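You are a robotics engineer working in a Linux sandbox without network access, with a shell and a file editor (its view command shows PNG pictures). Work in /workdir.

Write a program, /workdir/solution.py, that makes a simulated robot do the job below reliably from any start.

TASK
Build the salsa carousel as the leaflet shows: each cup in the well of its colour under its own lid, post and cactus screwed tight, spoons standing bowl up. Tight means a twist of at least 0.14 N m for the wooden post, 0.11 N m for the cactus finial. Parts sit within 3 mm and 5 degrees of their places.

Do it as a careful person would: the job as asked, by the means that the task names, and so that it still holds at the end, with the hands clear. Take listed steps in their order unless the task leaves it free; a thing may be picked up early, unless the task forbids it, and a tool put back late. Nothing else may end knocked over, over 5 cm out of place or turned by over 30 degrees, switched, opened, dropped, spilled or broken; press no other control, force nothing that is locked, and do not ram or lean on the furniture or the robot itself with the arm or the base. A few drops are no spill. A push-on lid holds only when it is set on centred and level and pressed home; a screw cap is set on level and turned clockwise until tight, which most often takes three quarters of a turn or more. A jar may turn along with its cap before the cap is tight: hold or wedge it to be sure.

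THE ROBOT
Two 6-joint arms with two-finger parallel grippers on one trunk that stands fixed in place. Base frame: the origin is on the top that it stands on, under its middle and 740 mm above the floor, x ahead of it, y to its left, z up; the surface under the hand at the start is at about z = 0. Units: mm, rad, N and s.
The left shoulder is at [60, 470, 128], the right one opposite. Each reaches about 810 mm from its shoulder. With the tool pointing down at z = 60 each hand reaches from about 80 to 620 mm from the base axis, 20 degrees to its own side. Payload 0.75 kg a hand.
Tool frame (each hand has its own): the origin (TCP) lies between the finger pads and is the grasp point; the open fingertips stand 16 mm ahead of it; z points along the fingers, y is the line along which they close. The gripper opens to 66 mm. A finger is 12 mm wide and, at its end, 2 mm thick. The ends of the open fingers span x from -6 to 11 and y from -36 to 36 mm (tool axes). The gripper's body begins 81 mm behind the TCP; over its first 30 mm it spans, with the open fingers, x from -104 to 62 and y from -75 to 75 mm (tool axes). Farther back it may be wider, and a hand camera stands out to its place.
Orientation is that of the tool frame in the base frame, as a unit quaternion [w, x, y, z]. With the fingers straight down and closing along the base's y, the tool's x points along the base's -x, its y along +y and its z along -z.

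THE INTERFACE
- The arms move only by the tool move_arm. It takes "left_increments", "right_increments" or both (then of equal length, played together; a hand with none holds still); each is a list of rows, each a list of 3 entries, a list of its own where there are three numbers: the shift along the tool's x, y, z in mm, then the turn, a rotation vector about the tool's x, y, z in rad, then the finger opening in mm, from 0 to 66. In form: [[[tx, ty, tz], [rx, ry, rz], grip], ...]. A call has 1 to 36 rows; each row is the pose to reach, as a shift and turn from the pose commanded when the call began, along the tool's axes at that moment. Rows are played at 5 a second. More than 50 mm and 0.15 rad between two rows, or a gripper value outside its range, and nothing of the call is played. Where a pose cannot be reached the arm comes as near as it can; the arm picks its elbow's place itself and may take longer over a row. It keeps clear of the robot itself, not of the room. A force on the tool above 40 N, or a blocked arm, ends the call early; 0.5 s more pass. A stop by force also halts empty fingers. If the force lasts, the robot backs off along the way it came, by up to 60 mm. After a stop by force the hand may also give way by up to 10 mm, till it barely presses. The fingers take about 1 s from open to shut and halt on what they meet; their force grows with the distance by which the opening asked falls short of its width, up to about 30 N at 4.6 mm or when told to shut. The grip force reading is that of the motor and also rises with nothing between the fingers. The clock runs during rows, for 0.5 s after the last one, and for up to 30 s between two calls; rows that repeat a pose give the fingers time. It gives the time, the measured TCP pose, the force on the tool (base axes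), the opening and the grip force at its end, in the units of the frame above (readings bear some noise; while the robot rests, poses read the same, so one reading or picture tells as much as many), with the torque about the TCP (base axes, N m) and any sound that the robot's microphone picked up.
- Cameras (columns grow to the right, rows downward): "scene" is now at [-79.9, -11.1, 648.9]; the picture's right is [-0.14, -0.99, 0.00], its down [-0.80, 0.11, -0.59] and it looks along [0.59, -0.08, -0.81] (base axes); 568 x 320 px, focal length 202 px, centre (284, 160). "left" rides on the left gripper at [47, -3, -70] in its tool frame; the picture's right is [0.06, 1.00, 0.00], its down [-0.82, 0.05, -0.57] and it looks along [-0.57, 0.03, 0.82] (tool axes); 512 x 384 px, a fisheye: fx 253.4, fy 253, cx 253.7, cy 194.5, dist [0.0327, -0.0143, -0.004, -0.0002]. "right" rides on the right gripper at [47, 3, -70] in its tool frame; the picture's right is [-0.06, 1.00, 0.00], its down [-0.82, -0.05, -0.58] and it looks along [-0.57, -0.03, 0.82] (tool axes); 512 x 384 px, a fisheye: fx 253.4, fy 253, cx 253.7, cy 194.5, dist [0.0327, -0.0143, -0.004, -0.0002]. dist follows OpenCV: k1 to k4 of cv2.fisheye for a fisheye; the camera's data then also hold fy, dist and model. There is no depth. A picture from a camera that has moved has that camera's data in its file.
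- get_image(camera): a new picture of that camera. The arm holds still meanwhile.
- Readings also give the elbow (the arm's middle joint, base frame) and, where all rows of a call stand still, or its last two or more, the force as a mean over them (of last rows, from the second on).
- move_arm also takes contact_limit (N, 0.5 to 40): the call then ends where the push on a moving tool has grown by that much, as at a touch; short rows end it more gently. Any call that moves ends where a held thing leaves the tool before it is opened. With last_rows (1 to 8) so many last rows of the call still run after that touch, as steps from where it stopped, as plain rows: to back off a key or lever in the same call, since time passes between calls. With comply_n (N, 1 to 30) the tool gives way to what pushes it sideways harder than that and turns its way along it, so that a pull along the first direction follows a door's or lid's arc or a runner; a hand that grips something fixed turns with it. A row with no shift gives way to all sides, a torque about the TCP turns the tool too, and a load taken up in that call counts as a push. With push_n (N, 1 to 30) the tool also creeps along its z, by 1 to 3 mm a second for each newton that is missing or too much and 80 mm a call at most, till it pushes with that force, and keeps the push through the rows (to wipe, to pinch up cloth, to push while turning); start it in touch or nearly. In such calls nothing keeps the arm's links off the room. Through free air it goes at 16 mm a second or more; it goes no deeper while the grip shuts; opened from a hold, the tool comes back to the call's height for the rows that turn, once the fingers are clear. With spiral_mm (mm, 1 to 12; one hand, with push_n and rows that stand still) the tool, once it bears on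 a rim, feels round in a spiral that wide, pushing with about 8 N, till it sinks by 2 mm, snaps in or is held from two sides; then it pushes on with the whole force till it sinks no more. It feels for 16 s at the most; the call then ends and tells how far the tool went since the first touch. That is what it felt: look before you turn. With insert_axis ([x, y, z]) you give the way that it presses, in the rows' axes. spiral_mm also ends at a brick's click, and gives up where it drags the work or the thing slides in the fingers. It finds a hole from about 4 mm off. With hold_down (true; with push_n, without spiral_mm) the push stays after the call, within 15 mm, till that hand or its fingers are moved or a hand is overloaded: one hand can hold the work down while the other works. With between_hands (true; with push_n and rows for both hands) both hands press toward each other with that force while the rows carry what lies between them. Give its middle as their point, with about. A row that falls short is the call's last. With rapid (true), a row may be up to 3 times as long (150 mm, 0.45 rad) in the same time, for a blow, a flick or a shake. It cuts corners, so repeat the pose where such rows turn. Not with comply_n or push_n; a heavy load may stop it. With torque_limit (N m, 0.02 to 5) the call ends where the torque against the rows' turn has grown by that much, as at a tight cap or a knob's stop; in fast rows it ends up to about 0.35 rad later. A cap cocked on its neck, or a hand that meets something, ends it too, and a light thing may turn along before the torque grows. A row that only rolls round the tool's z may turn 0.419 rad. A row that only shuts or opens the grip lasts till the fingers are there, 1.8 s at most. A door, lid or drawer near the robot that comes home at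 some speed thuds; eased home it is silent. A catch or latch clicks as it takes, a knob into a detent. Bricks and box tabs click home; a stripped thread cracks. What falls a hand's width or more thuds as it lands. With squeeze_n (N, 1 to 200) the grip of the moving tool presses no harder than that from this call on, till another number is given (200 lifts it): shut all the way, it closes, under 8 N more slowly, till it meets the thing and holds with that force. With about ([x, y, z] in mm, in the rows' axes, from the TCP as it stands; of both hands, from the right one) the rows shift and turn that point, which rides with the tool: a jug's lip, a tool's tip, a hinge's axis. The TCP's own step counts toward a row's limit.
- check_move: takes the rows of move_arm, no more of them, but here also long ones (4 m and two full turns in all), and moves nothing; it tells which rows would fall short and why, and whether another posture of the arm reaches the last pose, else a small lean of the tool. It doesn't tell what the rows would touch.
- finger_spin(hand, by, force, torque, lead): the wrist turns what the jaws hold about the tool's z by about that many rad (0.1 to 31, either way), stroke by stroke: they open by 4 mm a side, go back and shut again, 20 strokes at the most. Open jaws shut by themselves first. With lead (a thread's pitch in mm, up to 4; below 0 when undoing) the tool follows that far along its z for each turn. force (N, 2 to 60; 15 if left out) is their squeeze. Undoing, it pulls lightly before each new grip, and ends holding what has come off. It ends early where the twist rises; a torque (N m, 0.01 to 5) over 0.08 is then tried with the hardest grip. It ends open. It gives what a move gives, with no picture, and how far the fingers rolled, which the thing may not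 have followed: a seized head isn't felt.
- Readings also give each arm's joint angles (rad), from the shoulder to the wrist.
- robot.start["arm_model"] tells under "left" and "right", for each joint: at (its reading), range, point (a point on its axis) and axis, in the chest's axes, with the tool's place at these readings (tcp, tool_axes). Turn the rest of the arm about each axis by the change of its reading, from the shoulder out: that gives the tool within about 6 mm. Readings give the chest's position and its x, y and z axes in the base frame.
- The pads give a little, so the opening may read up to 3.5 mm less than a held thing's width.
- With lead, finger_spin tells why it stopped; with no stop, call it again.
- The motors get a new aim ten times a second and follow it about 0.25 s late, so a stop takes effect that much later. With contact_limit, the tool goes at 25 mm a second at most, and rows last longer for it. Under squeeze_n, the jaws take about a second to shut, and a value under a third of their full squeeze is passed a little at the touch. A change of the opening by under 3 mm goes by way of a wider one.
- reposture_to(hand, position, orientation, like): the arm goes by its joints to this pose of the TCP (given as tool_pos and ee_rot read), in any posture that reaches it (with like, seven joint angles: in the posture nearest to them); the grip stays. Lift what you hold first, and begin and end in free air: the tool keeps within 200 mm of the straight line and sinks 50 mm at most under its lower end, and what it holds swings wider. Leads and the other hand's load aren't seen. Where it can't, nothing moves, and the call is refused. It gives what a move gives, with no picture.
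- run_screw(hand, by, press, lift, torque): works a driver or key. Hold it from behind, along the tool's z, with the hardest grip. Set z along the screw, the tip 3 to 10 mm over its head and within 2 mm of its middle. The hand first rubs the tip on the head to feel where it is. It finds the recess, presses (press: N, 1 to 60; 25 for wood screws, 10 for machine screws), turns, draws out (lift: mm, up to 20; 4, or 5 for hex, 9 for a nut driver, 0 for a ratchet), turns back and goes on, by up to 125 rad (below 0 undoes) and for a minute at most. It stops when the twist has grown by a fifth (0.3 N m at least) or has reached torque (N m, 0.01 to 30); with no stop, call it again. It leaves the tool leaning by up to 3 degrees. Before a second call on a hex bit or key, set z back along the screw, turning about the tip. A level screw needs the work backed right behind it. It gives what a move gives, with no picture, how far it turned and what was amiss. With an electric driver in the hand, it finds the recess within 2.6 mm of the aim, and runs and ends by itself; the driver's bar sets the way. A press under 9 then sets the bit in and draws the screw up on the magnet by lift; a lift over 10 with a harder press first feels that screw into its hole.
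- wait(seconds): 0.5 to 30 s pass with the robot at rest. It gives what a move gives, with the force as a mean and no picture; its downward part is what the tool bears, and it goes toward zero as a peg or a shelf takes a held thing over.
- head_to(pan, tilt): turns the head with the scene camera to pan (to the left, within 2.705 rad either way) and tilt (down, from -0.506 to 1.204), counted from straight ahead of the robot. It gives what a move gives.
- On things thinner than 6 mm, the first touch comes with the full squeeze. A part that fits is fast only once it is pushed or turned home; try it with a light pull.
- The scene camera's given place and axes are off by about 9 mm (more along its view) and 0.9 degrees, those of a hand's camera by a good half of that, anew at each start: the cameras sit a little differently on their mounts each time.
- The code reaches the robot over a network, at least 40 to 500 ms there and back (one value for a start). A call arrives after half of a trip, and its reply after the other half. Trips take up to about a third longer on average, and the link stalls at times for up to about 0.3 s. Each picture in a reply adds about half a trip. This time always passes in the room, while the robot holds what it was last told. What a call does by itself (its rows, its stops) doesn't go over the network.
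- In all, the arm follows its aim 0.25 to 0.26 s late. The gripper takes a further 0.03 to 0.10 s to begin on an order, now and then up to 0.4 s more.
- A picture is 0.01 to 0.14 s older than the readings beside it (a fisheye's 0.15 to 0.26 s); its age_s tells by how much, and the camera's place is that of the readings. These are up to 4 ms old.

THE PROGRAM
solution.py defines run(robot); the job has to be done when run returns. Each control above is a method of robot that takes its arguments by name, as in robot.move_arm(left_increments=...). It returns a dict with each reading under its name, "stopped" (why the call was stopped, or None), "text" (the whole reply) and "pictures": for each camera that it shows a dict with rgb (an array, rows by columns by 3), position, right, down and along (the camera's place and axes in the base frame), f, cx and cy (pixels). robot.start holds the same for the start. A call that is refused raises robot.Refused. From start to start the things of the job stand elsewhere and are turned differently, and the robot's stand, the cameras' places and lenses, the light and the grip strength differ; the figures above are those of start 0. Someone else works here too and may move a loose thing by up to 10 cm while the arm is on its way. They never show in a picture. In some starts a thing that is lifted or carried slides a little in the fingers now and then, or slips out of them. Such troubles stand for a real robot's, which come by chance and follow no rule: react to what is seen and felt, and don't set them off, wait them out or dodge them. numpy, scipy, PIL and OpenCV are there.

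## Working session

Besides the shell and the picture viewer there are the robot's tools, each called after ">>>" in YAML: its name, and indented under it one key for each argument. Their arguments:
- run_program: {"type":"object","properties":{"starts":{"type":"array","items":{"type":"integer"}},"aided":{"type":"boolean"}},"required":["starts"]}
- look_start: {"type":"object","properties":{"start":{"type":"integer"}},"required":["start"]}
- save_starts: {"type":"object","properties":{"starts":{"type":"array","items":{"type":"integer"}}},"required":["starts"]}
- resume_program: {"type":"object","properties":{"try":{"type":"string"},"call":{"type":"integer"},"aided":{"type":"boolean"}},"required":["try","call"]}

Start 0 reads:
t: 0.0
left_tool_pos: [340.7, 89.3, 226.0]
left_ee_rot: [-0.005, 0.004, 1.0, 0.006]
left_force: [-0.4, 0.2, -0.4]
left_wrist_torque: [0.01, 0.01, -0.02]
left_gripper_width: 66.1
left_grasp_force: 0.1
left_joint angles: [0.935, 0.436, 0.0, 0.963, 0.002, 1.759, 0.927]
left_elbow: [168.3, 325.6, 375.6]
right_tool_pos: [325.1, -137.0, 226.6]
right_ee_rot: [-0.005, -0.003, 1.0, -0.006]
right_force: [-1.1, 0.3, 0.3]
right_wrist_torque: [0.02, -0.01, -0.03]
right_gripper_width: 66.1
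right_grasp_force: 0.3
right_joint angles: [0.899, 0.241, 0.0, 1.258, 0.002, 1.658, 0.892]
right_elbow: [139.7, -369.0, 404.3]
chest position: [-0.0, -0.0, 127.9]
chest axes: [[1.0, 0.0, 0.0], [0.0, 1.0, 0.0], [0.0, 0.0, 1.0]]
head pan, tilt: [-0.138, 0.939]
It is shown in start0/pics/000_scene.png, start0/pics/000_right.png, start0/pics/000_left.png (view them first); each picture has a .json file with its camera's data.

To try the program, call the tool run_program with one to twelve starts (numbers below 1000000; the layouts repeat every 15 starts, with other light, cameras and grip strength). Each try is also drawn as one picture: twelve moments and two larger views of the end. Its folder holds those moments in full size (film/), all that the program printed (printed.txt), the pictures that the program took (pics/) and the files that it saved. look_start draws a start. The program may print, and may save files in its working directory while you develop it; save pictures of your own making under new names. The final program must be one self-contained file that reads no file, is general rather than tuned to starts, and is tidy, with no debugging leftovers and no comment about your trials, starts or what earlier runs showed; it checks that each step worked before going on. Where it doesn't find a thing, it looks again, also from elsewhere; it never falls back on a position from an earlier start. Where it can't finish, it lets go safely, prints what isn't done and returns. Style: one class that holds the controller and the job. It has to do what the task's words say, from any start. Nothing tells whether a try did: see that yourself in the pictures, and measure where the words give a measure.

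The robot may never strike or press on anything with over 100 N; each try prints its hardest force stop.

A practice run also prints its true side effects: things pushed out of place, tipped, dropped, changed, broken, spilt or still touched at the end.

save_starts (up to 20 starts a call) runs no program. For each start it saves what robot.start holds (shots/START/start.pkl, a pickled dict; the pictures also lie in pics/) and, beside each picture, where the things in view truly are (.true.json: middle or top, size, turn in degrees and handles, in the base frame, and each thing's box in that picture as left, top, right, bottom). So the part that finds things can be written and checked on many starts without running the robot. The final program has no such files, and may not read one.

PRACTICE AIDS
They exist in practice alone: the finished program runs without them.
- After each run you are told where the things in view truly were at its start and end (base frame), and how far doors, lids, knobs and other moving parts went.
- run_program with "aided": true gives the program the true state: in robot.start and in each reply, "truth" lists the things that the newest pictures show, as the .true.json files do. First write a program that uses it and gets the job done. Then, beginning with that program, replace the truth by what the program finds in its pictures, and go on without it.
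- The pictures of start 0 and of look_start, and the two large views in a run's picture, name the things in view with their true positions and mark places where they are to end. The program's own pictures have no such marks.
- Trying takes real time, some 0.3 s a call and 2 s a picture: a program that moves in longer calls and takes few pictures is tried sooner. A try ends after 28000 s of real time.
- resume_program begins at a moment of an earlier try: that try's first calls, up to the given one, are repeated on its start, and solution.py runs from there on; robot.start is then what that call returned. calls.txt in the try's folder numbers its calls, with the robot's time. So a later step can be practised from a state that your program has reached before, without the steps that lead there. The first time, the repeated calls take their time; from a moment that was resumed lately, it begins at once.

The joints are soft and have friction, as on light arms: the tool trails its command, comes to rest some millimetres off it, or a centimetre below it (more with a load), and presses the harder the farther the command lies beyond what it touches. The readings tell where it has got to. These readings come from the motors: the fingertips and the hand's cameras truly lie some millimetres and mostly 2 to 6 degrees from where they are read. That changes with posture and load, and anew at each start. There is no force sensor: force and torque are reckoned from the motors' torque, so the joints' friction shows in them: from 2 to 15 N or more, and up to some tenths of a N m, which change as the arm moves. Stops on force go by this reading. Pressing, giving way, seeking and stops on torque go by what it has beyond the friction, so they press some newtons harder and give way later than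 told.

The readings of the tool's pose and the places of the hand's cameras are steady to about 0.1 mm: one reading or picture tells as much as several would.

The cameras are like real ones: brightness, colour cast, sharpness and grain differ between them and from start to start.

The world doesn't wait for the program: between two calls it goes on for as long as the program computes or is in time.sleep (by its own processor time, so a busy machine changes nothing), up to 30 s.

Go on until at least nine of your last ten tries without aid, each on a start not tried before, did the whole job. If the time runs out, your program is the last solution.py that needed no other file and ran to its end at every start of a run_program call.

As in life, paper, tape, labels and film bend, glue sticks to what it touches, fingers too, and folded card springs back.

```bash
cd /workdir; ls -laR . | head -50; cat start0/pics/*.json; nproc; free -g; python3 -c "import sys, numpy, scipy, cv2, PIL; print(sys.version, numpy.__version__, scipy.__version__, cv2.__version__, PIL.__version__)"; pip list 2>/dev/null
```

```text
.:
total 16
drwxr-xr-x  4 agent agent 4096 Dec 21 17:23 .
drwxr-xr-x 22 root  root  4096 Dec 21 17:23 ..
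drwxr-xr-x  2 agent agent 4096 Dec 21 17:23 pics
drwxr-xr-x  3 agent agent 4096 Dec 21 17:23 start0

./pics:
total 8
drwxr-xr-x 2 agent agent 4096 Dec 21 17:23 .
drwxr-xr-x 4 agent agent 4096 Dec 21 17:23 ..

./start0:
total 12
drwxr-xr-x 3 agent agent 4096 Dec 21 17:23 .
drwxr-xr-x 4 agent agent 4096 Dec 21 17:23 ..
drwxr-xr-x 2 agent agent 4096 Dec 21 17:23 pics

./start0/pics:
total 816
drwxr-xr-x 2 agent agent   4096 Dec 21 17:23 .
drwxr-xr-x 3 agent agent   4096 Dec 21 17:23 ..
-rw-r--r-- 1 agent agent    270 Jan  1  1970 000_left.json
-rw-r--r-- 1 agent agent 276194 Jan  1  1970 000_left.png
-rw-r--r-- 1 agent agent    273 Jan  1  1970 000_right.json
-rw-r--r-- 1 agent agent 263173 Jan  1  1970 000_right.png
-rw-r--r-- 1 agent agent    194 Jan  1  1970 000_scene.json
-rw-r--r-- 1 agent agent 269843 Jan  1  1970 000_scene.png
{"position": [294.6, 85.6, 295.6], "right": [-0.0527, 0.9985, 0.0147], "down": [0.8233, 0.0352, 0.5665], "along": [0.5652, 0.042, -0.8239], "f": 253.4, "cx": 253.7, "cy": 194.5, "fy": 253.0, "dist": [0.0327, -0.0143, -0.004, -0.0002], "model": "fisheye", "age_s": 0.235}{"position": [278.9, -133.5, 297.4], "right": [0.0552, 0.9984, -0.011], "down": [0.8231, -0.0393, 0.5666], "along": [0.5652, -0.0403, -0.8239], "f": 253.4, "cx": 253.7, "cy": 194.5, "fy": 253.0, "dist": [0.0327, -0.0143, -0.004, -0.0002], "model": "fisheye", "age_s": 0.23}{"position": [-79.9, -11.1, 648.9], "right": [-0.1369, -0.9906, 0.0], "down": [-0.7993, 0.1105, -0.5907], "along": [0.5851, -0.0809, -0.8069], "f": 202.1, "cx": 284.0, "cy": 160.0, "age_s": 0.1}2
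               total        used        free      shared  buff/cache   available
Mem:               3           0           3           0           0           3
Swap:              0           0           0
3.13.15 (main, Aug  5 2026, 12:25:43) [GCC 15.3.0] 2.3.5 1.16.1 4.12.0 12.3.0
```

View /workdir/start0/pics/000_scene.png

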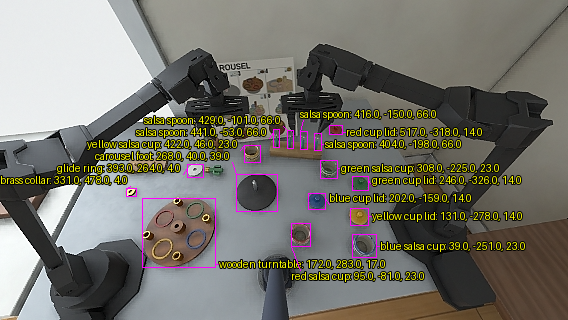

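View /workdir/start0/pics/000_right.png

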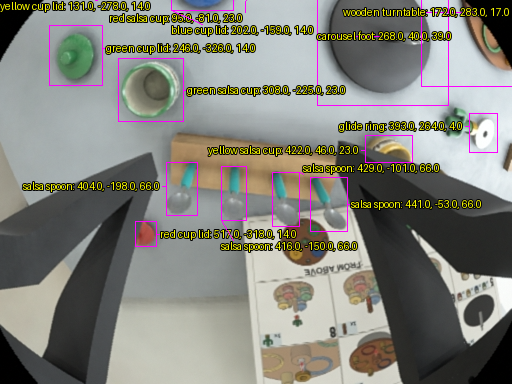

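View /workdir/start0/pics/000_left.png

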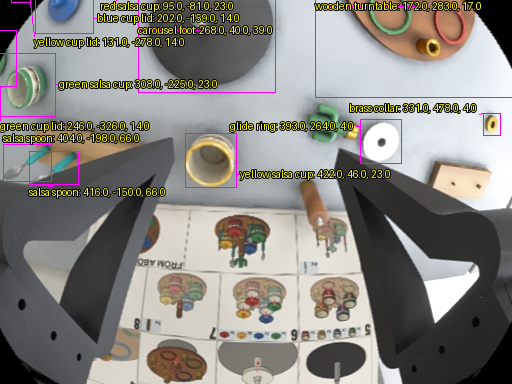

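>>> save_starts:
  starts: [0,1,2,3,4,5,6,7,8,9,10,11,12,13,14]

```text
shots/0: start.pkl, pics/000_scene.true.json, pics/000_right.true.json, pics/000_left.true.json
shots/1: start.pkl, pics/000_scene.true.json, pics/000_right.true.json, pics/000_left.true.json
shots/2: start.pkl, pics/000_scene.true.json, pics/000_right.true.json, pics/000_left.true.json
shots/3: start.pkl, pics/000_scene.true.json, pics/000_right.true.json, pics/000_left.true.json
shots/4: start.pkl, pics/000_scene.true.json, pics/000_right.true.json, pics/000_left.true.json
shots/5: start.pkl, pics/000_scene.true.json, pics/000_right.true.json, pics/000_left.true.json
shots/6: start.pkl, pics/000_scene.true.json, pics/000_right.true.json, pics/000_left.true.json
shots/7: start.pkl, pics/000_scene.true.json, pics/000_right.true.json, pics/000_left.true.json
shots/8: start.pkl, pics/000_scene.true.json, pics/000_right.true.json, pics/000_left.true.json
shots/9: start.pkl, pics/000_scene.true.json, pics/000_right.true.json, pics/000_left.true.json
shots/10: start.pkl, pics/000_scene.true.json, pics/000_right.true.json, pics/000_left.true.json
shots/11: start.pkl, pics/000_scene.true.json, pics/000_right.true.json, pics/000_left.true.json
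shots/12: start.pkl, pics/000_scene.true.json, pics/000_right.true.json, pics/000_left.true.json
shots/13: start.pkl, pics/000_scene.true.json, pics/000_right.true.json, pics/000_left.true.json
shots/14: start.pkl, pics/000_scene.true.json, pics/000_right.true.json, pics/000_left.true.json
```

>>> look_start:
  start: 1

```text
t: 0.0
left_tool_pos: [331.6, 119.2, 226.5]
left_ee_rot: [-0.005, 0.003, 1.0, 0.006]
left_force: [0.2, 0.3, 0.7]
left_wrist_torque: [0.04, -0.01, 0.0]
left_gripper_width: 65.9
left_grasp_force: 0.0
left_joint angles: [0.911, 0.311, 0.0, 1.157, 0.0, 1.689, 0.906]
left_elbow: [152.8, 354.4, 394.0]
right_tool_pos: [315.3, -158.9, 227.2]
right_ee_rot: [-0.004, -0.003, 1.0, -0.006]
right_force: [-0.6, 0.4, -0.6]
right_wrist_torque: [0.02, 0.03, 0.01]
right_gripper_width: 65.9
right_grasp_force: 0.0
right_joint angles: [0.883, 0.157, 0.0, 1.375, 0.0, 1.625, 0.878]
right_elbow: [125.4, -387.6, 414.3]
chest position: [0.0, -0.1, 128.2]
chest axes: [[1.0, 0.0, 0.0], [0.0, 1.0, 0.0], [0.0, 0.0, 1.0]]
head pan, tilt: [0.044, 1.093]
pictures: runs/002_start1/pics/000_scene.png, runs/002_start1/pics/000_right.png, runs/002_start1/pics/000_left.png
```

```bash
cd /workdir; ls -R shots/0 runs; cat shots/0/pics/000_scene.true.json; echo; python3 -c "
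import pickle
s=pickle.load(open('shots/0/start.pkl','rb'))
for k,v in s.items():
    if k=='pictures':
        for c,p in v.items(): print(c,{a:(b if a!='rgb' else b.shape) for a,b in p.items()})
    else: print(k,':',v)
"
```

```text
runs:
002_start1

runs/002_start1:
pics

runs/002_start1/pics:
000_left.json
000_left.png
000_right.json
000_right.png
000_scene.json
000_scene.png

shots/0:
pics
start.pkl

shots/0/pics:
000_left.json
000_left.png
000_left.true.json
000_right.json
000_right.png
000_right.true.json
000_scene.json
000_scene.png
000_scene.true.json
{"time_s": 0.0, "things": [{"name": "carousel foot", "centre": [268.0, 40.0, 39.0], "size": [140.0, 140.0, 77.0], "yaw": 97.0, "tilt": 0, "foot_top_z": [0.0, 77.0], "box": [236, 174, 277, 211]}, {"name": "glide ring", "centre": [393.0, 264.0, 4.0], "size": [54.0, 54.0, 8.0], "yaw": -158.0, "tilt": 0, "foot_top_z": [0.0, 8.0], "box": [187, 164, 203, 177]}, {"name": "brass collar", "centre": [331.0, 478.0, 4.0], "size": [28.0, 28.0, 8.0], "yaw": -169.0, "tilt": 0, "foot_top_z": [0.0, 8.0], "box": [126, 188, 136, 196]}, {"name": "wooden turntable", "centre": [172.0, 283.0, 17.0], "size": [210.0, 210.0, 34.0], "yaw": 99.0, "tilt": 0, "foot_top_z": [0.0, 34.0], "box": [142, 198, 215, 267]}, {"name": "red salsa cup", "centre": [95.0, -81.0, 23.0], "size": [56.0, 55.0, 46.0], "yaw": 25.0, "tilt": 0, "foot_top_z": [0.0, 46.0], "box": [291, 223, 310, 246]}, {"name": "red cup lid", "centre": [517.0, -318.0, 14.0], "size": [56.0, 56.0, 28.0], "yaw": -129.0, "tilt": 0, "foot_top_z": [0.0, 28.0], "box": [329, 125, 342, 134]}, {"name": "yellow salsa cup", "centre": [422.0, 46.0, 23.0], "size": [56.0, 55.0, 46.0], "yaw": 105.0, "tilt": 0, "foot_top_z": [0.0, 46.0], "box": [244, 145, 260, 162]}, {"name": "yellow cup lid", "centre":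 [131.0, -278.0, 14.0], "size": [56.0, 56.0, 28.0], "yaw": -2.0, "tilt": 0, "foot_top_z": [0.0, 28.0], "box": [350, 208, 368, 225]}, {"name": "blue salsa cup", "centre": [39.0, -251.0, 23.0], "size": [56.0, 55.0, 46.0], "yaw": 28.0, "tilt": 0, "foot_top_z": [0.0, 46.0], "box": [352, 234, 376, 257]}, {"name": "blue cup lid", "centre": [202.0, -159.0, 14.0], "size": [56.0, 56.0, 28.0], "yaw": 60.0, "tilt": 0, "foot_top_z": [0.0, 28.0], "box": [308, 193, 325, 209]}, {"name": "green salsa cup", "centre": [308.0, -225.0, 23.0], "size": [56.0, 55.0, 46.0], "yaw": -127.0, "tilt": 0, "foot_top_z": [0.0, 46.0], "box": [320, 160, 337, 178]}, {"name": "green cup lid", "centre": [246.0, -326.0, 14.0], "size": [56.0, 56.0, 28.0], "yaw": -134.0, "tilt": 0, "foot_top_z": [0.0, 28.0], "box": [352, 176, 368, 190]}, {"name": "salsa spoon", "centre": [441.0, -53.0, 66.0], "size": [23.0, 11.0, 117.0], "yaw": -104.0, "tilt": 0, "foot_top_z": [8.0, 125.0], "box": [273, 129, 279, 147]}, {"name": "salsa spoon", "centre": [429.0, -101.0, 66.0], "size": [23.0, 11.0, 117.0], "yaw": -104.0, "tilt": 0, "foot_top_z": [8.0, 125.0], "box": [287, 130, 293, 148]}, {"name": "salsa spoon", "centre": [416.0, -150.0, 66.0], "size": [23.0, 11.0, 117.0], "yaw": -104.0, "tilt": 0, "foot_top_z": [8.0, 125.0], "box": [300, 131, 307, 149]}, {"name": "salsa spoon", "centre": [404.0, -198.0, 66.0], "size": [23.0, 11.0, 117.0], "yaw": -104.0, "tilt": 0, "foot_top_z": [8.0, 125.0], "box": [314, 133, 321, 150]}]}
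stopped : None
text : t: 0.0
left_tool_pos: [340.7, 89.3, 226.0]
left_ee_rot: [-0.005, 0.004, 1.0, 0.006]
left_force: [-0.4, 0.2, -0.4]
left_wrist_torque: [0.01, 0.01, -0.02]
left_gripper_width: 66.1
left_grasp_force: 0.1
left_joint angles: [0.935, 0.436, 0.0, 0.963, 0.002, 1.759, 0.927]
left_elbow: [168.3, 325.6, 375.6]
right_tool_pos: [325.1, -137.0, 226.6]
right_ee_rot: [-0.005, -0.003, 1.0, -0.006]
right_force: [-1.1, 0.3, 0.3]
right_wrist_torque: [0.02, -0.01, -0.03]
right_gripper_width: 66.1
right_grasp_force: 0.3
right_joint angles: [0.899, 0.241, 0.0, 1.258, 0.002, 1.658, 0.892]
right_elbow: [139.7, -369.0, 404.3]
chest position: [-0.0, -0.0, 127.9]
chest axes: [[1.0, 0.0, 0.0], [0.0, 1.0, 0.0], [0.0, 0.0, 1.0]]
head pan, tilt: [-0.138, 0.939]
t : 0.0
left_tool_pos : [340.7, 89.3, 226.0]
left_ee_rot : [-0.005, 0.004, 1.0, 0.006]
left_force : [-0.4, 0.2, -0.4]
left_wrist_torque : [0.01, 0.01, -0.02]
left_gripper_width : 66.1
left_grasp_force : 0.1
left_joint angles : [0.935, 0.436, 0.0, 0.963, 0.002, 1.759, 0.927]
left_elbow : [168.3, 325.6, 375.6]
right_tool_pos : [325.1, -137.0, 226.6]
right_ee_rot : [-0.005, -0.003, 1.0, -0.006]
right_force : [-1.1, 0.3, 0.3]
right_wrist_torque : [0.02, -0.01, -0.03]
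right_gripper_width : 66.1
right_grasp_force : 0.3
right_joint angles : [0.899, 0.241, 0.0, 1.258, 0.002, 1.658, 0.892]
right_elbow : [139.7, -369.0, 404.3]
chest position : [-0.0, -0.0, 127.9]
chest axes : [[1.0, 0.0, 0.0], [0.0, 1.0, 0.0], [0.0, 0.0, 1.0]]
head pan, tilt : [-0.138, 0.939]
scene {'position': array([-79.9, -11.1, 648.9]), 'right': array([-0.1369, -0.9906,  0.    ]), 'down': array([-0.7993,  0.1105, -0.5907]), 'along': array([ 0.5851, -0.0809, -0.8069]), 'f': 202.1, 'cx': 284.0, 'cy': 160.0, 'age_s': 0.1, 'rgb': (320, 568, 3)}
right {'position': array([ 278.9, -133.5,  297.4]), 'right': array([ 0.0552,  0.9984, -0.011 ]), 'down': array([ 0.8231, -0.0393,  0.5666]), 'along': array([ 0.5652, -0.0403, -0.8239]), 'f': 253.4, 'cx': 253.7, 'cy': 194.5, 'fy': 253.0, 'dist': array([ 0.0327, -0.0143, -0.004 , -0.0002]), 'model': 'fisheye', 'age_s': 0.23, 'rgb': (384, 512, 3)}
left {'position': array([294.6,  85.6, 295.6]), 'right': array([-0.0527,  0.9985,  0.0147]), 'down': array([0.8233, 0.0352, 0.5665]), 'along': array([ 0.5652,  0.042 , -0.8239]), 'f': 253.4, 'cx': 253.7, 'cy': 194.5, 'fy': 253.0, 'dist': array([ 0.0327, -0.0143, -0.004 , -0.0002]), 'model': 'fisheye', 'age_s': 0.235, 'rgb': (384, 512, 3)}
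arm_model : {'left': {'at': [0.9348, 0.43651, 0.0, 0.96342, 0.00175, 1.75859, 0.92747], 'range': [[-3.05433, 3.05433], [-1.81514, 1.22173], [0.0, 0.0], [0.03491, 3.10669], [-3.05433, 3.05433], [-1.8326, 2.19911], [-3.05433, 3.05433]], 'point': [[60.0, 470.0, -48.0], [60.0, 470.0, 0.0], [60.0, 470.0, 0.0], [167.4, 324.6, 246.7], [284.5, 166.0, 280.8], [343.0, 86.8, 297.8], [341.8, 88.1, 193.0]], 'axis': [[0.0, 0.0, -1.0], [0.8044, 0.594, 0.0], [0.0, 0.0, 0.0], [0.8044, 0.594, 0.0], [-0.5854, 0.7927, -0.1701], [0.8046, 0.5938, -0.0018], [0.0115, -0.0126, 0.9999]], 'slides': [False, False, False, False, False, False, False], 'tcp': [340.8, 89.3, 98.1], 'tool_axes': [[-0.9999, 0.0068, 0.0107], [0.0069, 0.9999, 0.0125], [-0.0107, 0.0125, -0.9999]]}, 'right': {'at': [0.89815, 0.24173, 0.0, 1.25786, 0.00105, 1.65841, 0.89256], 'range': [[-3.05433, 3.05433], [-1.81514, 1.22173], [0.0, 0.0], [0.03491, 3.10669], [-3.05433, 3.05433], [-1.8326, 2.19911], [-3.05433, 3.05433]], 'point': [[60.0, -470.0, -48.0], [60.0, -470.0, 0.0], [60.0, -470.0, 0.0], [140.8, -368.6, 277.1], [265.0, -212.6, 291.3], [327.2, -134.5, 298.4], [326.0, -135.8, 193.7]], 'axis': [[0.0, 0.0, 1.0], [-0.7822, 0.623, 0.0], [0.0, 0.0, 0.0], [-0.7822, 0.623, 0.0], [0.6214, 0.7802, 0.0712], [-0.7823, 0.623, 0.001], [-0.011, -0.0122, -0.9999]], 'slides': [False, False, False, False, False, False, False], 'tcp': [325.1, -137.0, 98.7], 'tool_axes': [[-0.9999, -0.0049, 0.0103], [-0.005, 0.9999, -0.0121], [-0.0102, -0.0121, -0.9999]]}}
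```

View /workdir/runs/002_start1/pics/000_scene.png

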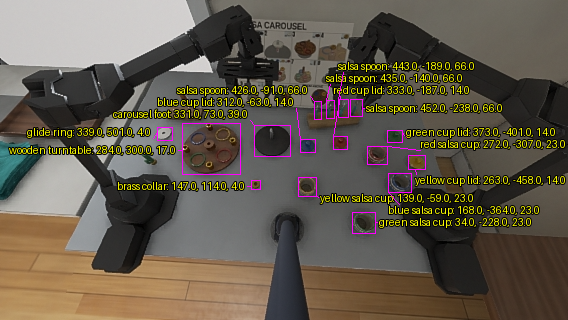

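```bash
cd /workdir; python3 -c "
import json
for s in range(15):
    d={}
    for c in ['scene','left','right']:
        for t in json.load(open(f'shots/{s}/pics/000_{c}.true.json'))['things']:
            d[(t['name'],tuple(t['centre']))]=t
    print('--',s, len(d))
    print('; '.join(f\"{k[0].replace('salsa ','').replace('cup lid','lid')} {int(k[1][0])},{int(k[1][1])} y{int(t['yaw'])}\" for k,t in sorted(d.items())))
    if s==0 or s==1:
        seen=set()
        for k,t in d.items():
            if k[0] not in seen: print({a:b for a,b in t.items() if a!='box'})
            seen.add(k[0])
"
python3 -c "
from PIL import Image
ims=[Image.open(f'shots/{s}/pics/000_scene.png') for s in range(15)]
W=Image.new('RGB',(568*3,320*5))
for i,m in enumerate(ims): W.paste(m,((i%3)*568,(i//3)*320))
W.save('/tmp/all.png')
"
```

```text
-- 0 16
blue lid 202,-159 y60; blue cup 39,-251 y28; brass collar 331,478 y-169; carousel foot 268,40 y97; glide ring 393,264 y-158; green lid 246,-326 y-134; green cup 308,-225 y-127; red lid 517,-318 y-129; red cup 95,-81 y25; spoon 404,-198 y-104; spoon 416,-150 y-104; spoon 429,-101 y-104; spoon 441,-53 y-104; wooden turntable 172,283 y99; yellow lid 131,-278 y-2; yellow cup 422,46 y105
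{'name': 'carousel foot', 'centre': [268.0, 40.0, 39.0], 'size': [140.0, 140.0, 77.0], 'yaw': 97.0, 'tilt': 0, 'foot_top_z': [0.0, 77.0]}
{'name': 'glide ring', 'centre': [393.0, 264.0, 4.0], 'size': [54.0, 54.0, 8.0], 'yaw': -158.0, 'tilt': 0, 'foot_top_z': [0.0, 8.0]}
{'name': 'brass collar', 'centre': [331.0, 478.0, 4.0], 'size': [28.0, 28.0, 8.0], 'yaw': -169.0, 'tilt': 0, 'foot_top_z': [0.0, 8.0]}
{'name': 'wooden turntable', 'centre': [172.0, 283.0, 17.0], 'size': [210.0, 210.0, 34.0], 'yaw': 99.0, 'tilt': 0, 'foot_top_z': [0.0, 34.0]}
{'name': 'red salsa cup', 'centre': [95.0, -81.0, 23.0], 'size': [56.0, 55.0, 46.0], 'yaw': 25.0, 'tilt': 0, 'foot_top_z': [0.0, 46.0]}
{'name': 'red cup lid', 'centre': [517.0, -318.0, 14.0], 'size': [56.0, 56.0, 28.0], 'yaw': -129.0, 'tilt': 0, 'foot_top_z': [0.0, 28.0]}
{'name': 'yellow salsa cup', 'centre': [422.0, 46.0, 23.0], 'size': [56.0, 55.0, 46.0], 'yaw': 105.0, 'tilt': 0, 'foot_top_z': [0.0, 46.0]}
{'name': 'yellow cup lid', 'centre': [131.0, -278.0, 14.0], 'size': [56.0, 56.0, 28.0], 'yaw': -2.0, 'tilt': 0, 'foot_top_z': [0.0, 28.0]}
{'name': 'blue salsa cup', 'centre': [39.0, -251.0, 23.0], 'size': [56.0, 55.0, 46.0], 'yaw': 28.0, 'tilt': 0, 'foot_top_z': [0.0, 46.0]}
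{'name': 'blue cup lid', 'centre': [202.0, -159.0, 14.0], 'size': [56.0, 56.0, 28.0], 'yaw': 60.0, 'tilt': 0, 'foot_top_z': [0.0, 28.0]}
{'name': 'green salsa cup', 'centre': [308.0, -225.0, 23.0], 'size': [56.0, 55.0, 46.0], 'yaw': -127.0, 'tilt': 0, 'foot_top_z': [0.0, 46.0]}
{'name': 'green cup lid', 'centre': [246.0, -326.0, 14.0], 'size': [56.0, 56.0, 28.0], 'yaw': -134.0, 'tilt': 0, 'foot_top_z': [0.0, 28.0]}
{'name': 'salsa spoon', 'centre': [441.0, -53.0, 66.0], 'size': [23.0, 11.0, 117.0], 'yaw': -104.0, 'tilt': 0, 'foot_top_z': [8.0, 125.0]}
-- 1 16
blue lid 312,-63 y-102; blue cup 168,-364 y0; brass collar 147,114 y0; carousel foot 331,73 y169; glide ring 339,501 y4; green lid 373,-401 y157; green cup 34,-228 y-99; red lid 333,-187 y33; red cup 272,-307 y-168; spoon 426,-91 y-80; spoon 435,-140 y-80; spoon 443,-189 y-80; spoon 452,-238 y-80; wooden turntable 284,300 y-76; yellow lid 263,-458 y-168; yellow cup 139,-59 y-171
{'name': 'carousel foot', 'centre': [331.0, 73.0, 39.0], 'size': [140.0, 140.0, 77.0], 'yaw': 169.0, 'tilt': 0, 'foot_top_z': [0.0, 77.0]}
{'name': 'glide ring', 'centre': [339.0, 501.0, 4.0], 'size': [54.0, 54.0, 8.0], 'yaw': 4.0, 'tilt': 0, 'foot_top_z': [0.0, 8.0]}
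{'name': 'brass collar', 'centre': [147.0, 114.0, 4.0], 'size': [28.0, 28.0, 8.0], 'yaw': 0.0, 'tilt': 0, 'foot_top_z': [0.0, 8.0]}
{'name': 'wooden turntable', 'centre': [284.0, 300.0, 17.0], 'size': [210.0, 210.0, 34.0], 'yaw': -76.0, 'tilt': 0, 'foot_top_z': [0.0, 34.0]}
{'name': 'red salsa cup', 'centre': [272.0, -307.0, 23.0], 'size': [56.0, 55.0, 46.0], 'yaw': -168.0, 'tilt': 0, 'foot_top_z': [0.0, 46.0]}
{'name': 'red cup lid', 'centre': [333.0, -187.0, 14.0], 'size': [56.0, 56.0, 28.0], 'yaw': 33.0, 'tilt': 0, 'foot_top_z': [0.0, 28.0]}
{'name': 'yellow salsa cup', 'centre': [139.0, -59.0, 23.0], 'size': [56.0, 55.0, 46.0], 'yaw': -171.0, 'tilt': 0, 'foot_top_z': [0.0, 46.0]}
{'name': 'yellow cup lid', 'centre': [263.0, -458.0, 14.0], 'size': [56.0, 56.0, 28.0], 'yaw': -168.0, 'tilt': 0, 'foot_top_z': [0.0, 28.0]}
{'name': 'blue salsa cup', 'centre': [168.0, -364.0, 23.0], 'size': [56.0, 55.0, 46.0], 'yaw': 0.0, 'tilt': 0, 'foot_top_z': [0.0, 46.0]}
{'name': 'blue cup lid', 'centre': [312.0, -63.0, 14.0], 'size': [56.0, 56.0, 28.0], 'yaw': -102.0, 'tilt': 0, 'foot_top_z': [0.0, 28.0]}
{'name': 'green salsa cup', 'centre': [34.0, -228.0, 23.0], 'size': [56.0, 55.0, 46.0], 'yaw': -99.0, 'tilt': 0, 'foot_top_z': [0.0, 46.0]}
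{'name': 'green cup lid', 'centre': [373.0, -401.0, 14.0], 'size': [56.0, 56.0, 28.0], 'yaw': 157.0, 'tilt': 0, 'foot_top_z': [0.0, 28.0]}
{'name': 'salsa spoon', 'centre': [426.0, -91.0, 66.0], 'size': [23.0, 11.0, 117.0], 'yaw': -80.0, 'tilt': 0, 'foot_top_z': [8.0, 125.0]}
-- 2 16
blue lid 433,-30 y-167; blue cup 343,-454 y13; brass collar 364,461 y-101; carousel foot 260,58 y-175; glide ring 427,167 y9; green lid 111,39 y3; green cup 210,-338 y33; red lid 313,-311 y-122; red cup 117,-318 y85; spoon 419,-268 y-96; spoon 424,-218 y-96; spoon 430,-168 y-96; spoon 435,-118 y-96; wooden turntable 245,272 y85; yellow lid 46,-141 y80; yellow cup 209,-178 y-19
-- 3 16
blue lid 322,11 y38; blue cup 91,-110 y130; brass collar 233,362 y-147; carousel foot 180,29 y-80; glide ring 308,205 y100; green lid 95,-330 y151; green cup 240,-434 y7; red lid 252,-200 y72; red cup 468,-318 y94; spoon 393,-272 y-91; spoon 394,-222 y-91; spoon 395,-172 y-91; spoon 395,-122 y-91; wooden turntable 42,251 y-82; yellow lid 201,-306 y65; yellow cup 316,-93 y-4
-- 4 16
blue lid 290,-254 y-171; blue cup 480,-382 y23; brass collar 312,262 y-152; carousel foot 409,6 y-170; glide ring 267,403 y-63; green lid 119,-80 y79; green cup 187,-214 y-169; red lid 247,-106 y117; red cup 204,-430 y175; spoon 375,-179 y-82; spoon 382,-229 y-82; spoon 389,-278 y-82; spoon 396,-328 y-82; wooden turntable 124,206 y-108; yellow lid 322,-495 y-77; yellow cup 228,6 y-141
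-- 5 16
blue lid 446,56 y81; blue cup 399,-438 y-165; brass collar 254,422 y-113; carousel foot 310,28 y-89; glide ring 399,318 y-144; green lid 200,-254 y-165; green cup 158,-114 y77; red lid 506,-357 y151; red cup 235,-340 y157; spoon 344,-163 y-75; spoon 357,-212 y-75; spoon 370,-260 y-75; spoon 382,-308 y-75; wooden turntable 126,255 y162; yellow lid 23,-260 y168; yellow cup 139,36 y-120
-- 6 16
blue lid 239,-184 y30; blue cup 521,-217 y-99; brass collar 324,536 y-66; carousel foot 387,79 y-76; glide ring 244,109 y115; green lid 365,-79 y-167; green cup 322,-437 y-34; red lid 139,89 y141; red cup 51,-203 y18; spoon 351,-327 y-100; spoon 359,-278 y-100; spoon 367,-229 y-100; spoon 376,-179 y-100; wooden turntable 282,326 y-60; yellow lid 167,-317 y-103; yellow cup 246,-26 y-50
-- 7 16
blue lid 345,-69 y94; blue cup 24,-281 y94; brass collar 515,483 y-11; carousel foot 295,60 y-90; glide ring 264,550 y-117; green lid 237,-181 y59; green cup 242,-327 y71; red lid 430,-10 y134; red cup 122,59 y151; spoon 362,-160 y-85; spoon 367,-210 y-85; spoon 371,-260 y-85; spoon 376,-309 y-85; wooden turntable 252,318 y16; yellow lid 64,-145 y19; yellow cup 306,-414 y84
-- 8 16
blue lid 100,-34 y-66; blue cup 572,-312 y22; brass collar 243,422 y-72; carousel foot 281,-23 y-100; glide ring 438,65 y15; green lid 150,-116 y178; green cup 424,-99 y-91; red lid 405,-545 y12; red cup 195,-346 y-147; spoon 380,-362 y-101; spoon 390,-313 y-101; spoon 399,-264 y-101; spoon 409,-215 y-101; wooden turntable 220,199 y97; yellow lid 258,-510 y-1; yellow cup 290,-403 y-151
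-- 9 16
blue lid 24,-184 y91; blue cup 205,-558 y133; brass collar 311,356 y86; carousel foot 297,-16 y166; glide ring 562,288 y180; green lid 531,-308 y-121; green cup 303,-184 y-70; red lid 319,-281 y98; red cup 320,-407 y82; spoon 405,-385 y-90; spoon 405,-335 y-90; spoon 405,-285 y-90; spoon 405,-235 y-90; wooden turntable 119,264 y-125; yellow lid 321,-524 y-63; yellow cup 133,-146 y-28
-- 10 16
blue lid 98,-4 y-107; blue cup 146,-232 y-77; brass collar 396,481 y61; carousel foot 283,-44 y-87; glide ring 460,-31 y175; green lid 563,-389 y-56; green cup 425,-114 y-59; red lid 350,-521 y106; red cup 310,-323 y-159; spoon 397,-375 y-101; spoon 407,-326 y-101; spoon 417,-277 y-101; spoon 427,-228 y-101; wooden turntable 168,191 y-24; yellow lid 189,-556 y-82; yellow cup 24,-203 y118
-- 11 16
blue lid 237,-74 y-104; blue cup 317,-175 y-48; brass collar 332,408 y55; carousel foot 380,68 y173; glide ring 554,389 y133; green lid 286,-346 y150; green cup 96,-312 y-80; red lid 19,-96 y166; red cup 219,-216 y13; spoon 407,-248 y-97; spoon 412,-199 y-97; spoon 418,-149 y-97; spoon 424,-99 y-97; wooden turntable 184,269 y-88; yellow lid 423,-420 y144; yellow cup 112,65 y78
-- 12 16
blue lid 516,-268 y-13; blue cup 86,-323 y95; brass collar 354,475 y174; carousel foot 277,-53 y-97; glide ring 400,88 y-65; green lid 404,-571 y19; green cup 124,-112 y93; red lid 429,-111 y1; red cup 339,-459 y165; spoon 387,-382 y-94; spoon 390,-332 y-94; spoon 393,-282 y-94; spoon 397,-233 y-94; wooden turntable 159,160 y-91; yellow lid 219,-454 y-171; yellow cup 236,-202 y174
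-- 13 16
blue lid 180,-42 y60; blue cup 205,-467 y169; brass collar 397,590 y17; carousel foot 147,132 y118; glide ring 560,341 y-49; green lid 493,-260 y106; green cup 271,-292 y-83; red lid 171,-309 y-88; red cup 310,55 y-92; spoon 356,-272 y-101; spoon 365,-223 y-101; spoon 375,-174 y-101; spoon 384,-125 y-101; wooden turntable 270,422 y-173; yellow lid 355,-430 y59; yellow cup 60,-318 y-146
-- 14 16
blue lid 95,78 y163; blue cup 132,-328 y47; brass collar 182,466 y90; carousel foot 294,37 y125; glide ring 439,223 y-5; green lid 297,-218 y18; green cup 322,-110 y-5; red lid 521,-242 y52; red cup 88,-178 y-90; spoon 420,-129 y-88; spoon 422,-179 y-88; spoon 423,-229 y-88; spoon 425,-279 y-88; wooden turntable 256,299 y112; yellow lid 334,-348 y-87; yellow cup 92,-59 y-63
```

View /tmp/all.png

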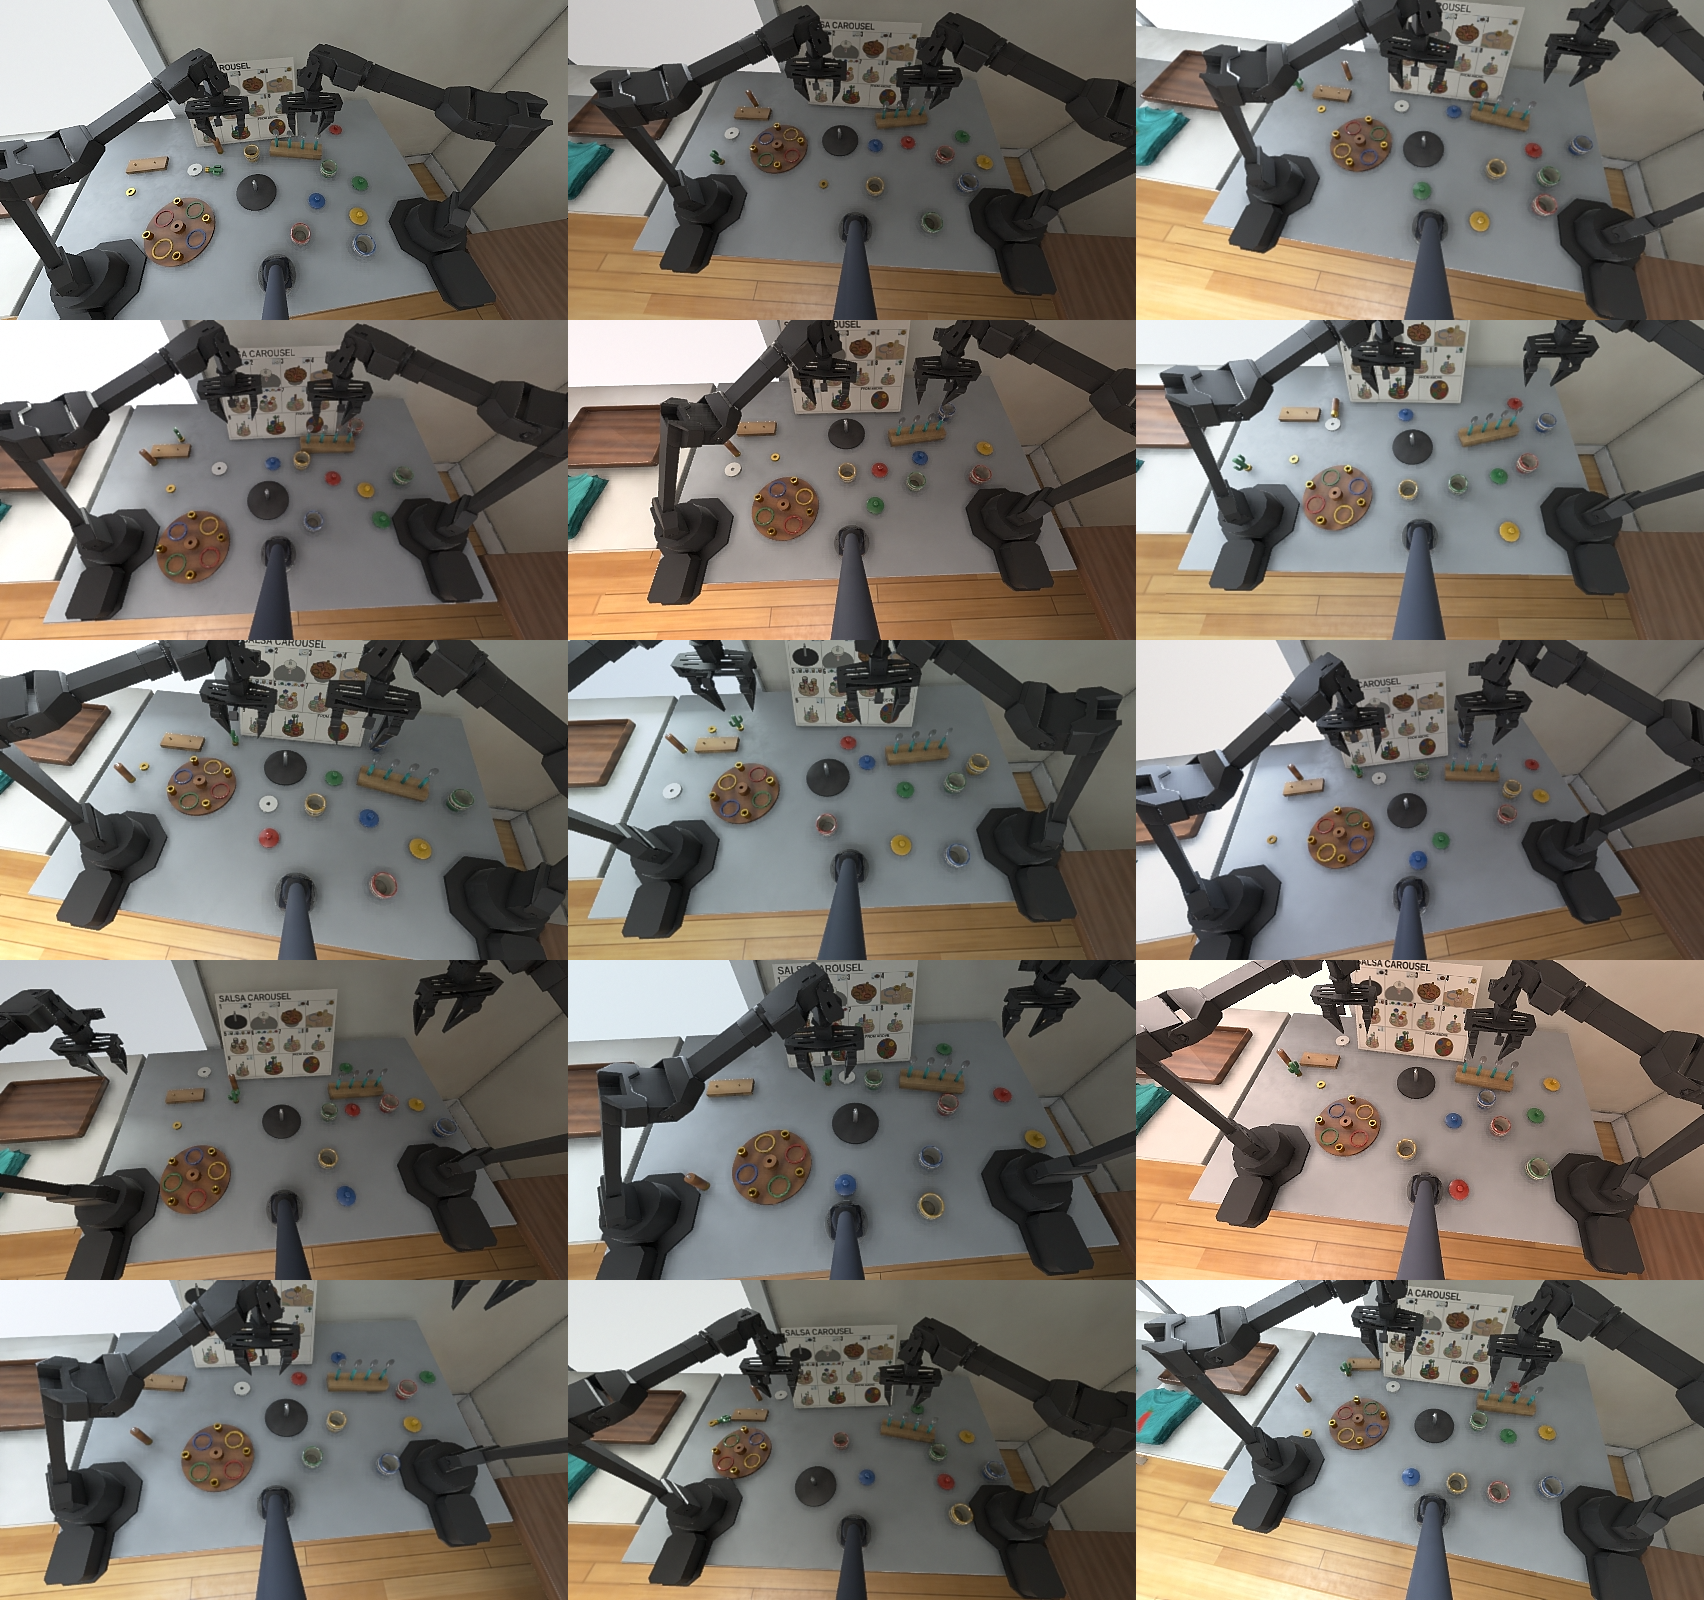

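```bash
cd /workdir; cat > solution.py <<'EOF'
import numpy as np, pickle, time
from scipy.spatial.transform import Rotation as Rot
def Rq(q): return Rot.from_quat([q[1],q[2],q[3],q[0]]).as_matrix()
DOWN=np.diag([-1.,1,-1])
class C:
    def __init__(s,robot):
        s.r=robot; s.last=robot.start
        s.cmd={h:(np.array(robot.start[h+'_tool_pos'],float),Rq(robot.start[h+'_ee_rot'])) for h in('left','right')}
    def go(s,h,p,R,g=66,**kw):
        p0,R0=s.cmd[h]; p=np.array(p,float)
        d=R0.T@(p-p0); w=Rot.from_matrix(R0.T@R).as_rotvec()
        n=int(max(1,np.ceil(np.linalg.norm(d)/40),np.ceil(np.linalg.norm(w)/.13)))
        rows=[[list(map(float,d*k/n)),list(map(float,w*k/n)),g] for k in range(1,n+1)]
        t=time.time()
        o=s.r.move_arm(**{h+'_increments':rows},**kw); s.last=o
        s.cmd[h]=(p,R)
        print(h,p,'->',o[h+'_tool_pos'],o[h+'_ee_rot'],o['stopped'],list(o['pictures']),time.time()-t)
        return o
def run(robot):
    c=C(robot)
    print([a for a in dir(robot) if not a.startswith('_')])
    print(robot.start.get('truth'))
    Ry=lambda a:Rot.from_euler('y',a,degrees=True).as_matrix()
    Rz=lambda a:Rot.from_euler('z',a,degrees=True).as_matrix()
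    o=c.go('right',[300,-300,250],DOWN)
    print(o['text'])
    o=c.go('left',[400,50,260],Ry(-25)@DOWN)
    o=robot.get_image(camera='left'); print(o['text']); print(o.keys()); print(o.get('truth'))
    o=c.go('left',[470,90,230],Ry(-30)@DOWN); robot.get_image(camera='left')
    o=c.go('left',[470,0,230],Ry(-30)@DOWN); robot.get_image(camera='left')
    o=c.go('left',[470,0,160],Ry(-30)@DOWN); robot.get_image(camera='left')
    o=c.go('left',[470,90,160],Ry(-30)@DOWN); robot.get_image(camera='left')
    o=c.go('left',[350,200,200],DOWN); o=robot.get_image(camera='left'); print(o.get('truth'))
EOF
```

```text
(no output)
```

>>> run_program:
  starts: [0]
  aided: true

```text
start 0: the program ran to its end; ended at 13 s after 13 calls; force stops 0; side effects: none; picture: runs/003_start0/film.png
truly, at the start (base frame, mm): carousel foot middle [268.0, 40.0, 39.0], turned 97.0 degrees; glide ring middle [393.0, 264.0, 4.0], turned -158.0 degrees; brass collar middle [331.0, 478.0, 4.0], turned -169.0 degrees; wooden turntable middle [172.0, 283.0, 17.0], turned 99.0 degrees; red salsa cup middle [95.0, -81.0, 23.0], turned 25.0 degrees; red cup lid middle [517.0, -318.0, 14.0], turned -129.0 degrees; yellow salsa cup middle [422.0, 46.0, 23.0], turned 105.0 degrees; yellow cup lid middle [131.0, -278.0, 14.0], turned -2.0 degrees; blue salsa cup middle [39.0, -251.0, 23.0], turned 28.0 degrees; blue cup lid middle [202.0, -159.0, 14.0], turned 60.0 degrees; green salsa cup middle [308.0, -225.0, 23.0], turned -127.0 degrees; green cup lid middle [246.0, -326.0, 14.0], turned -134.0 degrees; salsa spoon middle [441.0, -53.0, 66.0], turned -104.0 degrees; salsa spoon middle [429.0, -101.0, 66.0], turned -104.0 degrees; salsa spoon middle [416.0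, -150.0, 66.0], turned -104.0 degrees; salsa spoon middle [404.0, -198.0, 66.0], turned -104.0 degrees
truly, at the end (base frame, mm): carousel foot middle [268.0, 40.0, 39.0], turned 97.0 degrees; glide ring middle [393.0, 264.0, 4.0], turned -158.0 degrees; brass collar middle [331.0, 478.0, 4.0], turned -169.0 degrees; wooden turntable middle [172.0, 283.0, 17.0], turned 99.0 degrees; red salsa cup middle [95.0, -81.0, 23.0], turned 25.0 degrees; red cup lid middle [517.0, -318.0, 14.0], turned -129.0 degrees; yellow salsa cup middle [422.0, 46.0, 23.0], turned 105.0 degrees; yellow cup lid middle [131.0, -278.0, 14.0], turned -2.0 degrees; blue salsa cup middle [39.0, -251.0, 23.0], turned 28.0 degrees; blue cup lid middle [202.0, -159.0, 14.0], turned 60.0 degrees; green salsa cup middle [308.0, -225.0, 23.0], turned -127.0 degrees; green cup lid middle [246.0, -326.0, 14.0], turned -134.0 degrees; salsa spoon middle [441.0, -53.0, 66.0], turned -104.0 degrees; salsa spoon middle [429.0, -101.0, 66.0], turned -104.0 degrees; salsa spoon middle [416.0, -150.0, 66.0], turned -104.0 degrees; salsa spoon middle [404.0, -198.0, 66.0], turned -104.0 degrees
.6] [0.249, 0.003, 0.969, 0.009] None [] 1.026336431503296
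left [470.  90. 160.] -> [469.7, 116.4, 151.1] [0.251, -0.003, 0.968, 0.006] None [] 1.3909060955047607
left [350. 200. 200.] -> [350.7, 225.7, 197.2] [0.001, -0.001, 1.0, -0.003] None [] 1.3860433101654053
[{'name': 'carousel foot', 'centre': [268.0, 40.0, 39.0], 'size': [140.0, 140.0, 77.0], 'yaw': 97.0, 'tilt': 0, 'foot_top_z': [0.0, 77.0]}, {'name': 'glide ring', 'centre': [393.0, 264.0, 4.0], 'size': [54.0, 54.0, 8.0], 'yaw': -158.0, 'tilt': 0, 'foot_top_z': [0.0, 8.0]}, {'name': 'brass collar', 'centre': [331.0, 478.0, 4.0], 'size': [28.0, 28.0, 8.0], 'yaw': -169.0, 'tilt': 0, 'foot_top_z': [0.0, 8.0]}, {'name': 'wooden turntable', 'centre': [172.0, 283.0, 17.0], 'size': [210.0, 210.0, 34.0], 'yaw': 99.0, 'tilt': 0, 'foot_top_z': [0.0, 34.0]}, {'name': 'red salsa cup', 'centre': [95.0, -81.0, 23.0], 'size': [56.0, 55.0, 46.0], 'yaw': 25.0, 'tilt': 0, 'foot_top_z': [0.0, 46.0]}, {'name': 'red cup lid', 'centre': [517.0, -318.0, 14.0], 'size': [56.0, 56.0, 28.0], 'yaw': -129.0, 'tilt': 0, 'foot_top_z': [0.0, 28.0]}, {'name': 'yellow salsa cup', 'centre': [422.0, 46.0, 23.0], 'size': [56.0, 55.0, 46.0], 'yaw': 105.0, 'tilt': 0, 'foot_top_z': [0.0, 46.0]}, {'name': 'yellow cup lid', 'centre': [131.0, -278.0, 14.0], 'size': [56.0, 56.0, 28.0], 'yaw': -2.0, 'tilt': 0, 'foot_top_z': [0.0, 28.0]}, {'name': 'blue salsa cup', 'centre': [39.0, -251.0, 23.0], 'size': [56.0, 55.0, 46.0], 'yaw': 28.0, 'tilt': 0, 'foot_top_z': [0.0, 46.0]}, {'name': 'blue cup lid', 'centre': [202.0, -159.0, 14.0], 'size': [56.0, 56.0, 28.0], 'yaw': 60.0, 'tilt': 0, 'foot_top_z': [0.0, 28.0]}, {'name': 'green salsa cup', 'centre': [308.0, -225.0, 23.0], 'size': [56.0, 55.0, 46.0], 'yaw': -127.0, 'tilt': 0, 'foot_top_z': [0.0, 46.0]}, {'name': 'green cup lid', 'centre': [246.0, -326.0, 14.0], 'size':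 [56.0, 56.0, 28.0], 'yaw': -134.0, 'tilt': 0, 'foot_top_z': [0.0, 28.0]}, {'name': 'salsa spoon', 'centre': [441.0, -53.0, 66.0], 'size': [23.0, 11.0, 117.0], 'yaw': -104.0, 'tilt': 0, 'foot_top_z': [8.0, 125.0]}, {'name': 'salsa spoon', 'centre': [429.0, -101.0, 66.0], 'size': [23.0, 11.0, 117.0], 'yaw': -104.0, 'tilt': 0, 'foot_top_z': [8.0, 125.0]}, {'name': 'salsa spoon', 'centre': [416.0, -150.0, 66.0], 'size': [23.0, 11.0, 117.0], 'yaw': -104.0, 'tilt': 0, 'foot_top_z': [8.0, 125.0]}, {'name': 'salsa spoon', 'centre': [404.0, -198.0, 66.0], 'size': [23.0, 11.0, 117.0], 'yaw': -104.0, 'tilt': 0, 'foot_top_z': [8.0, 125.0]}]
```

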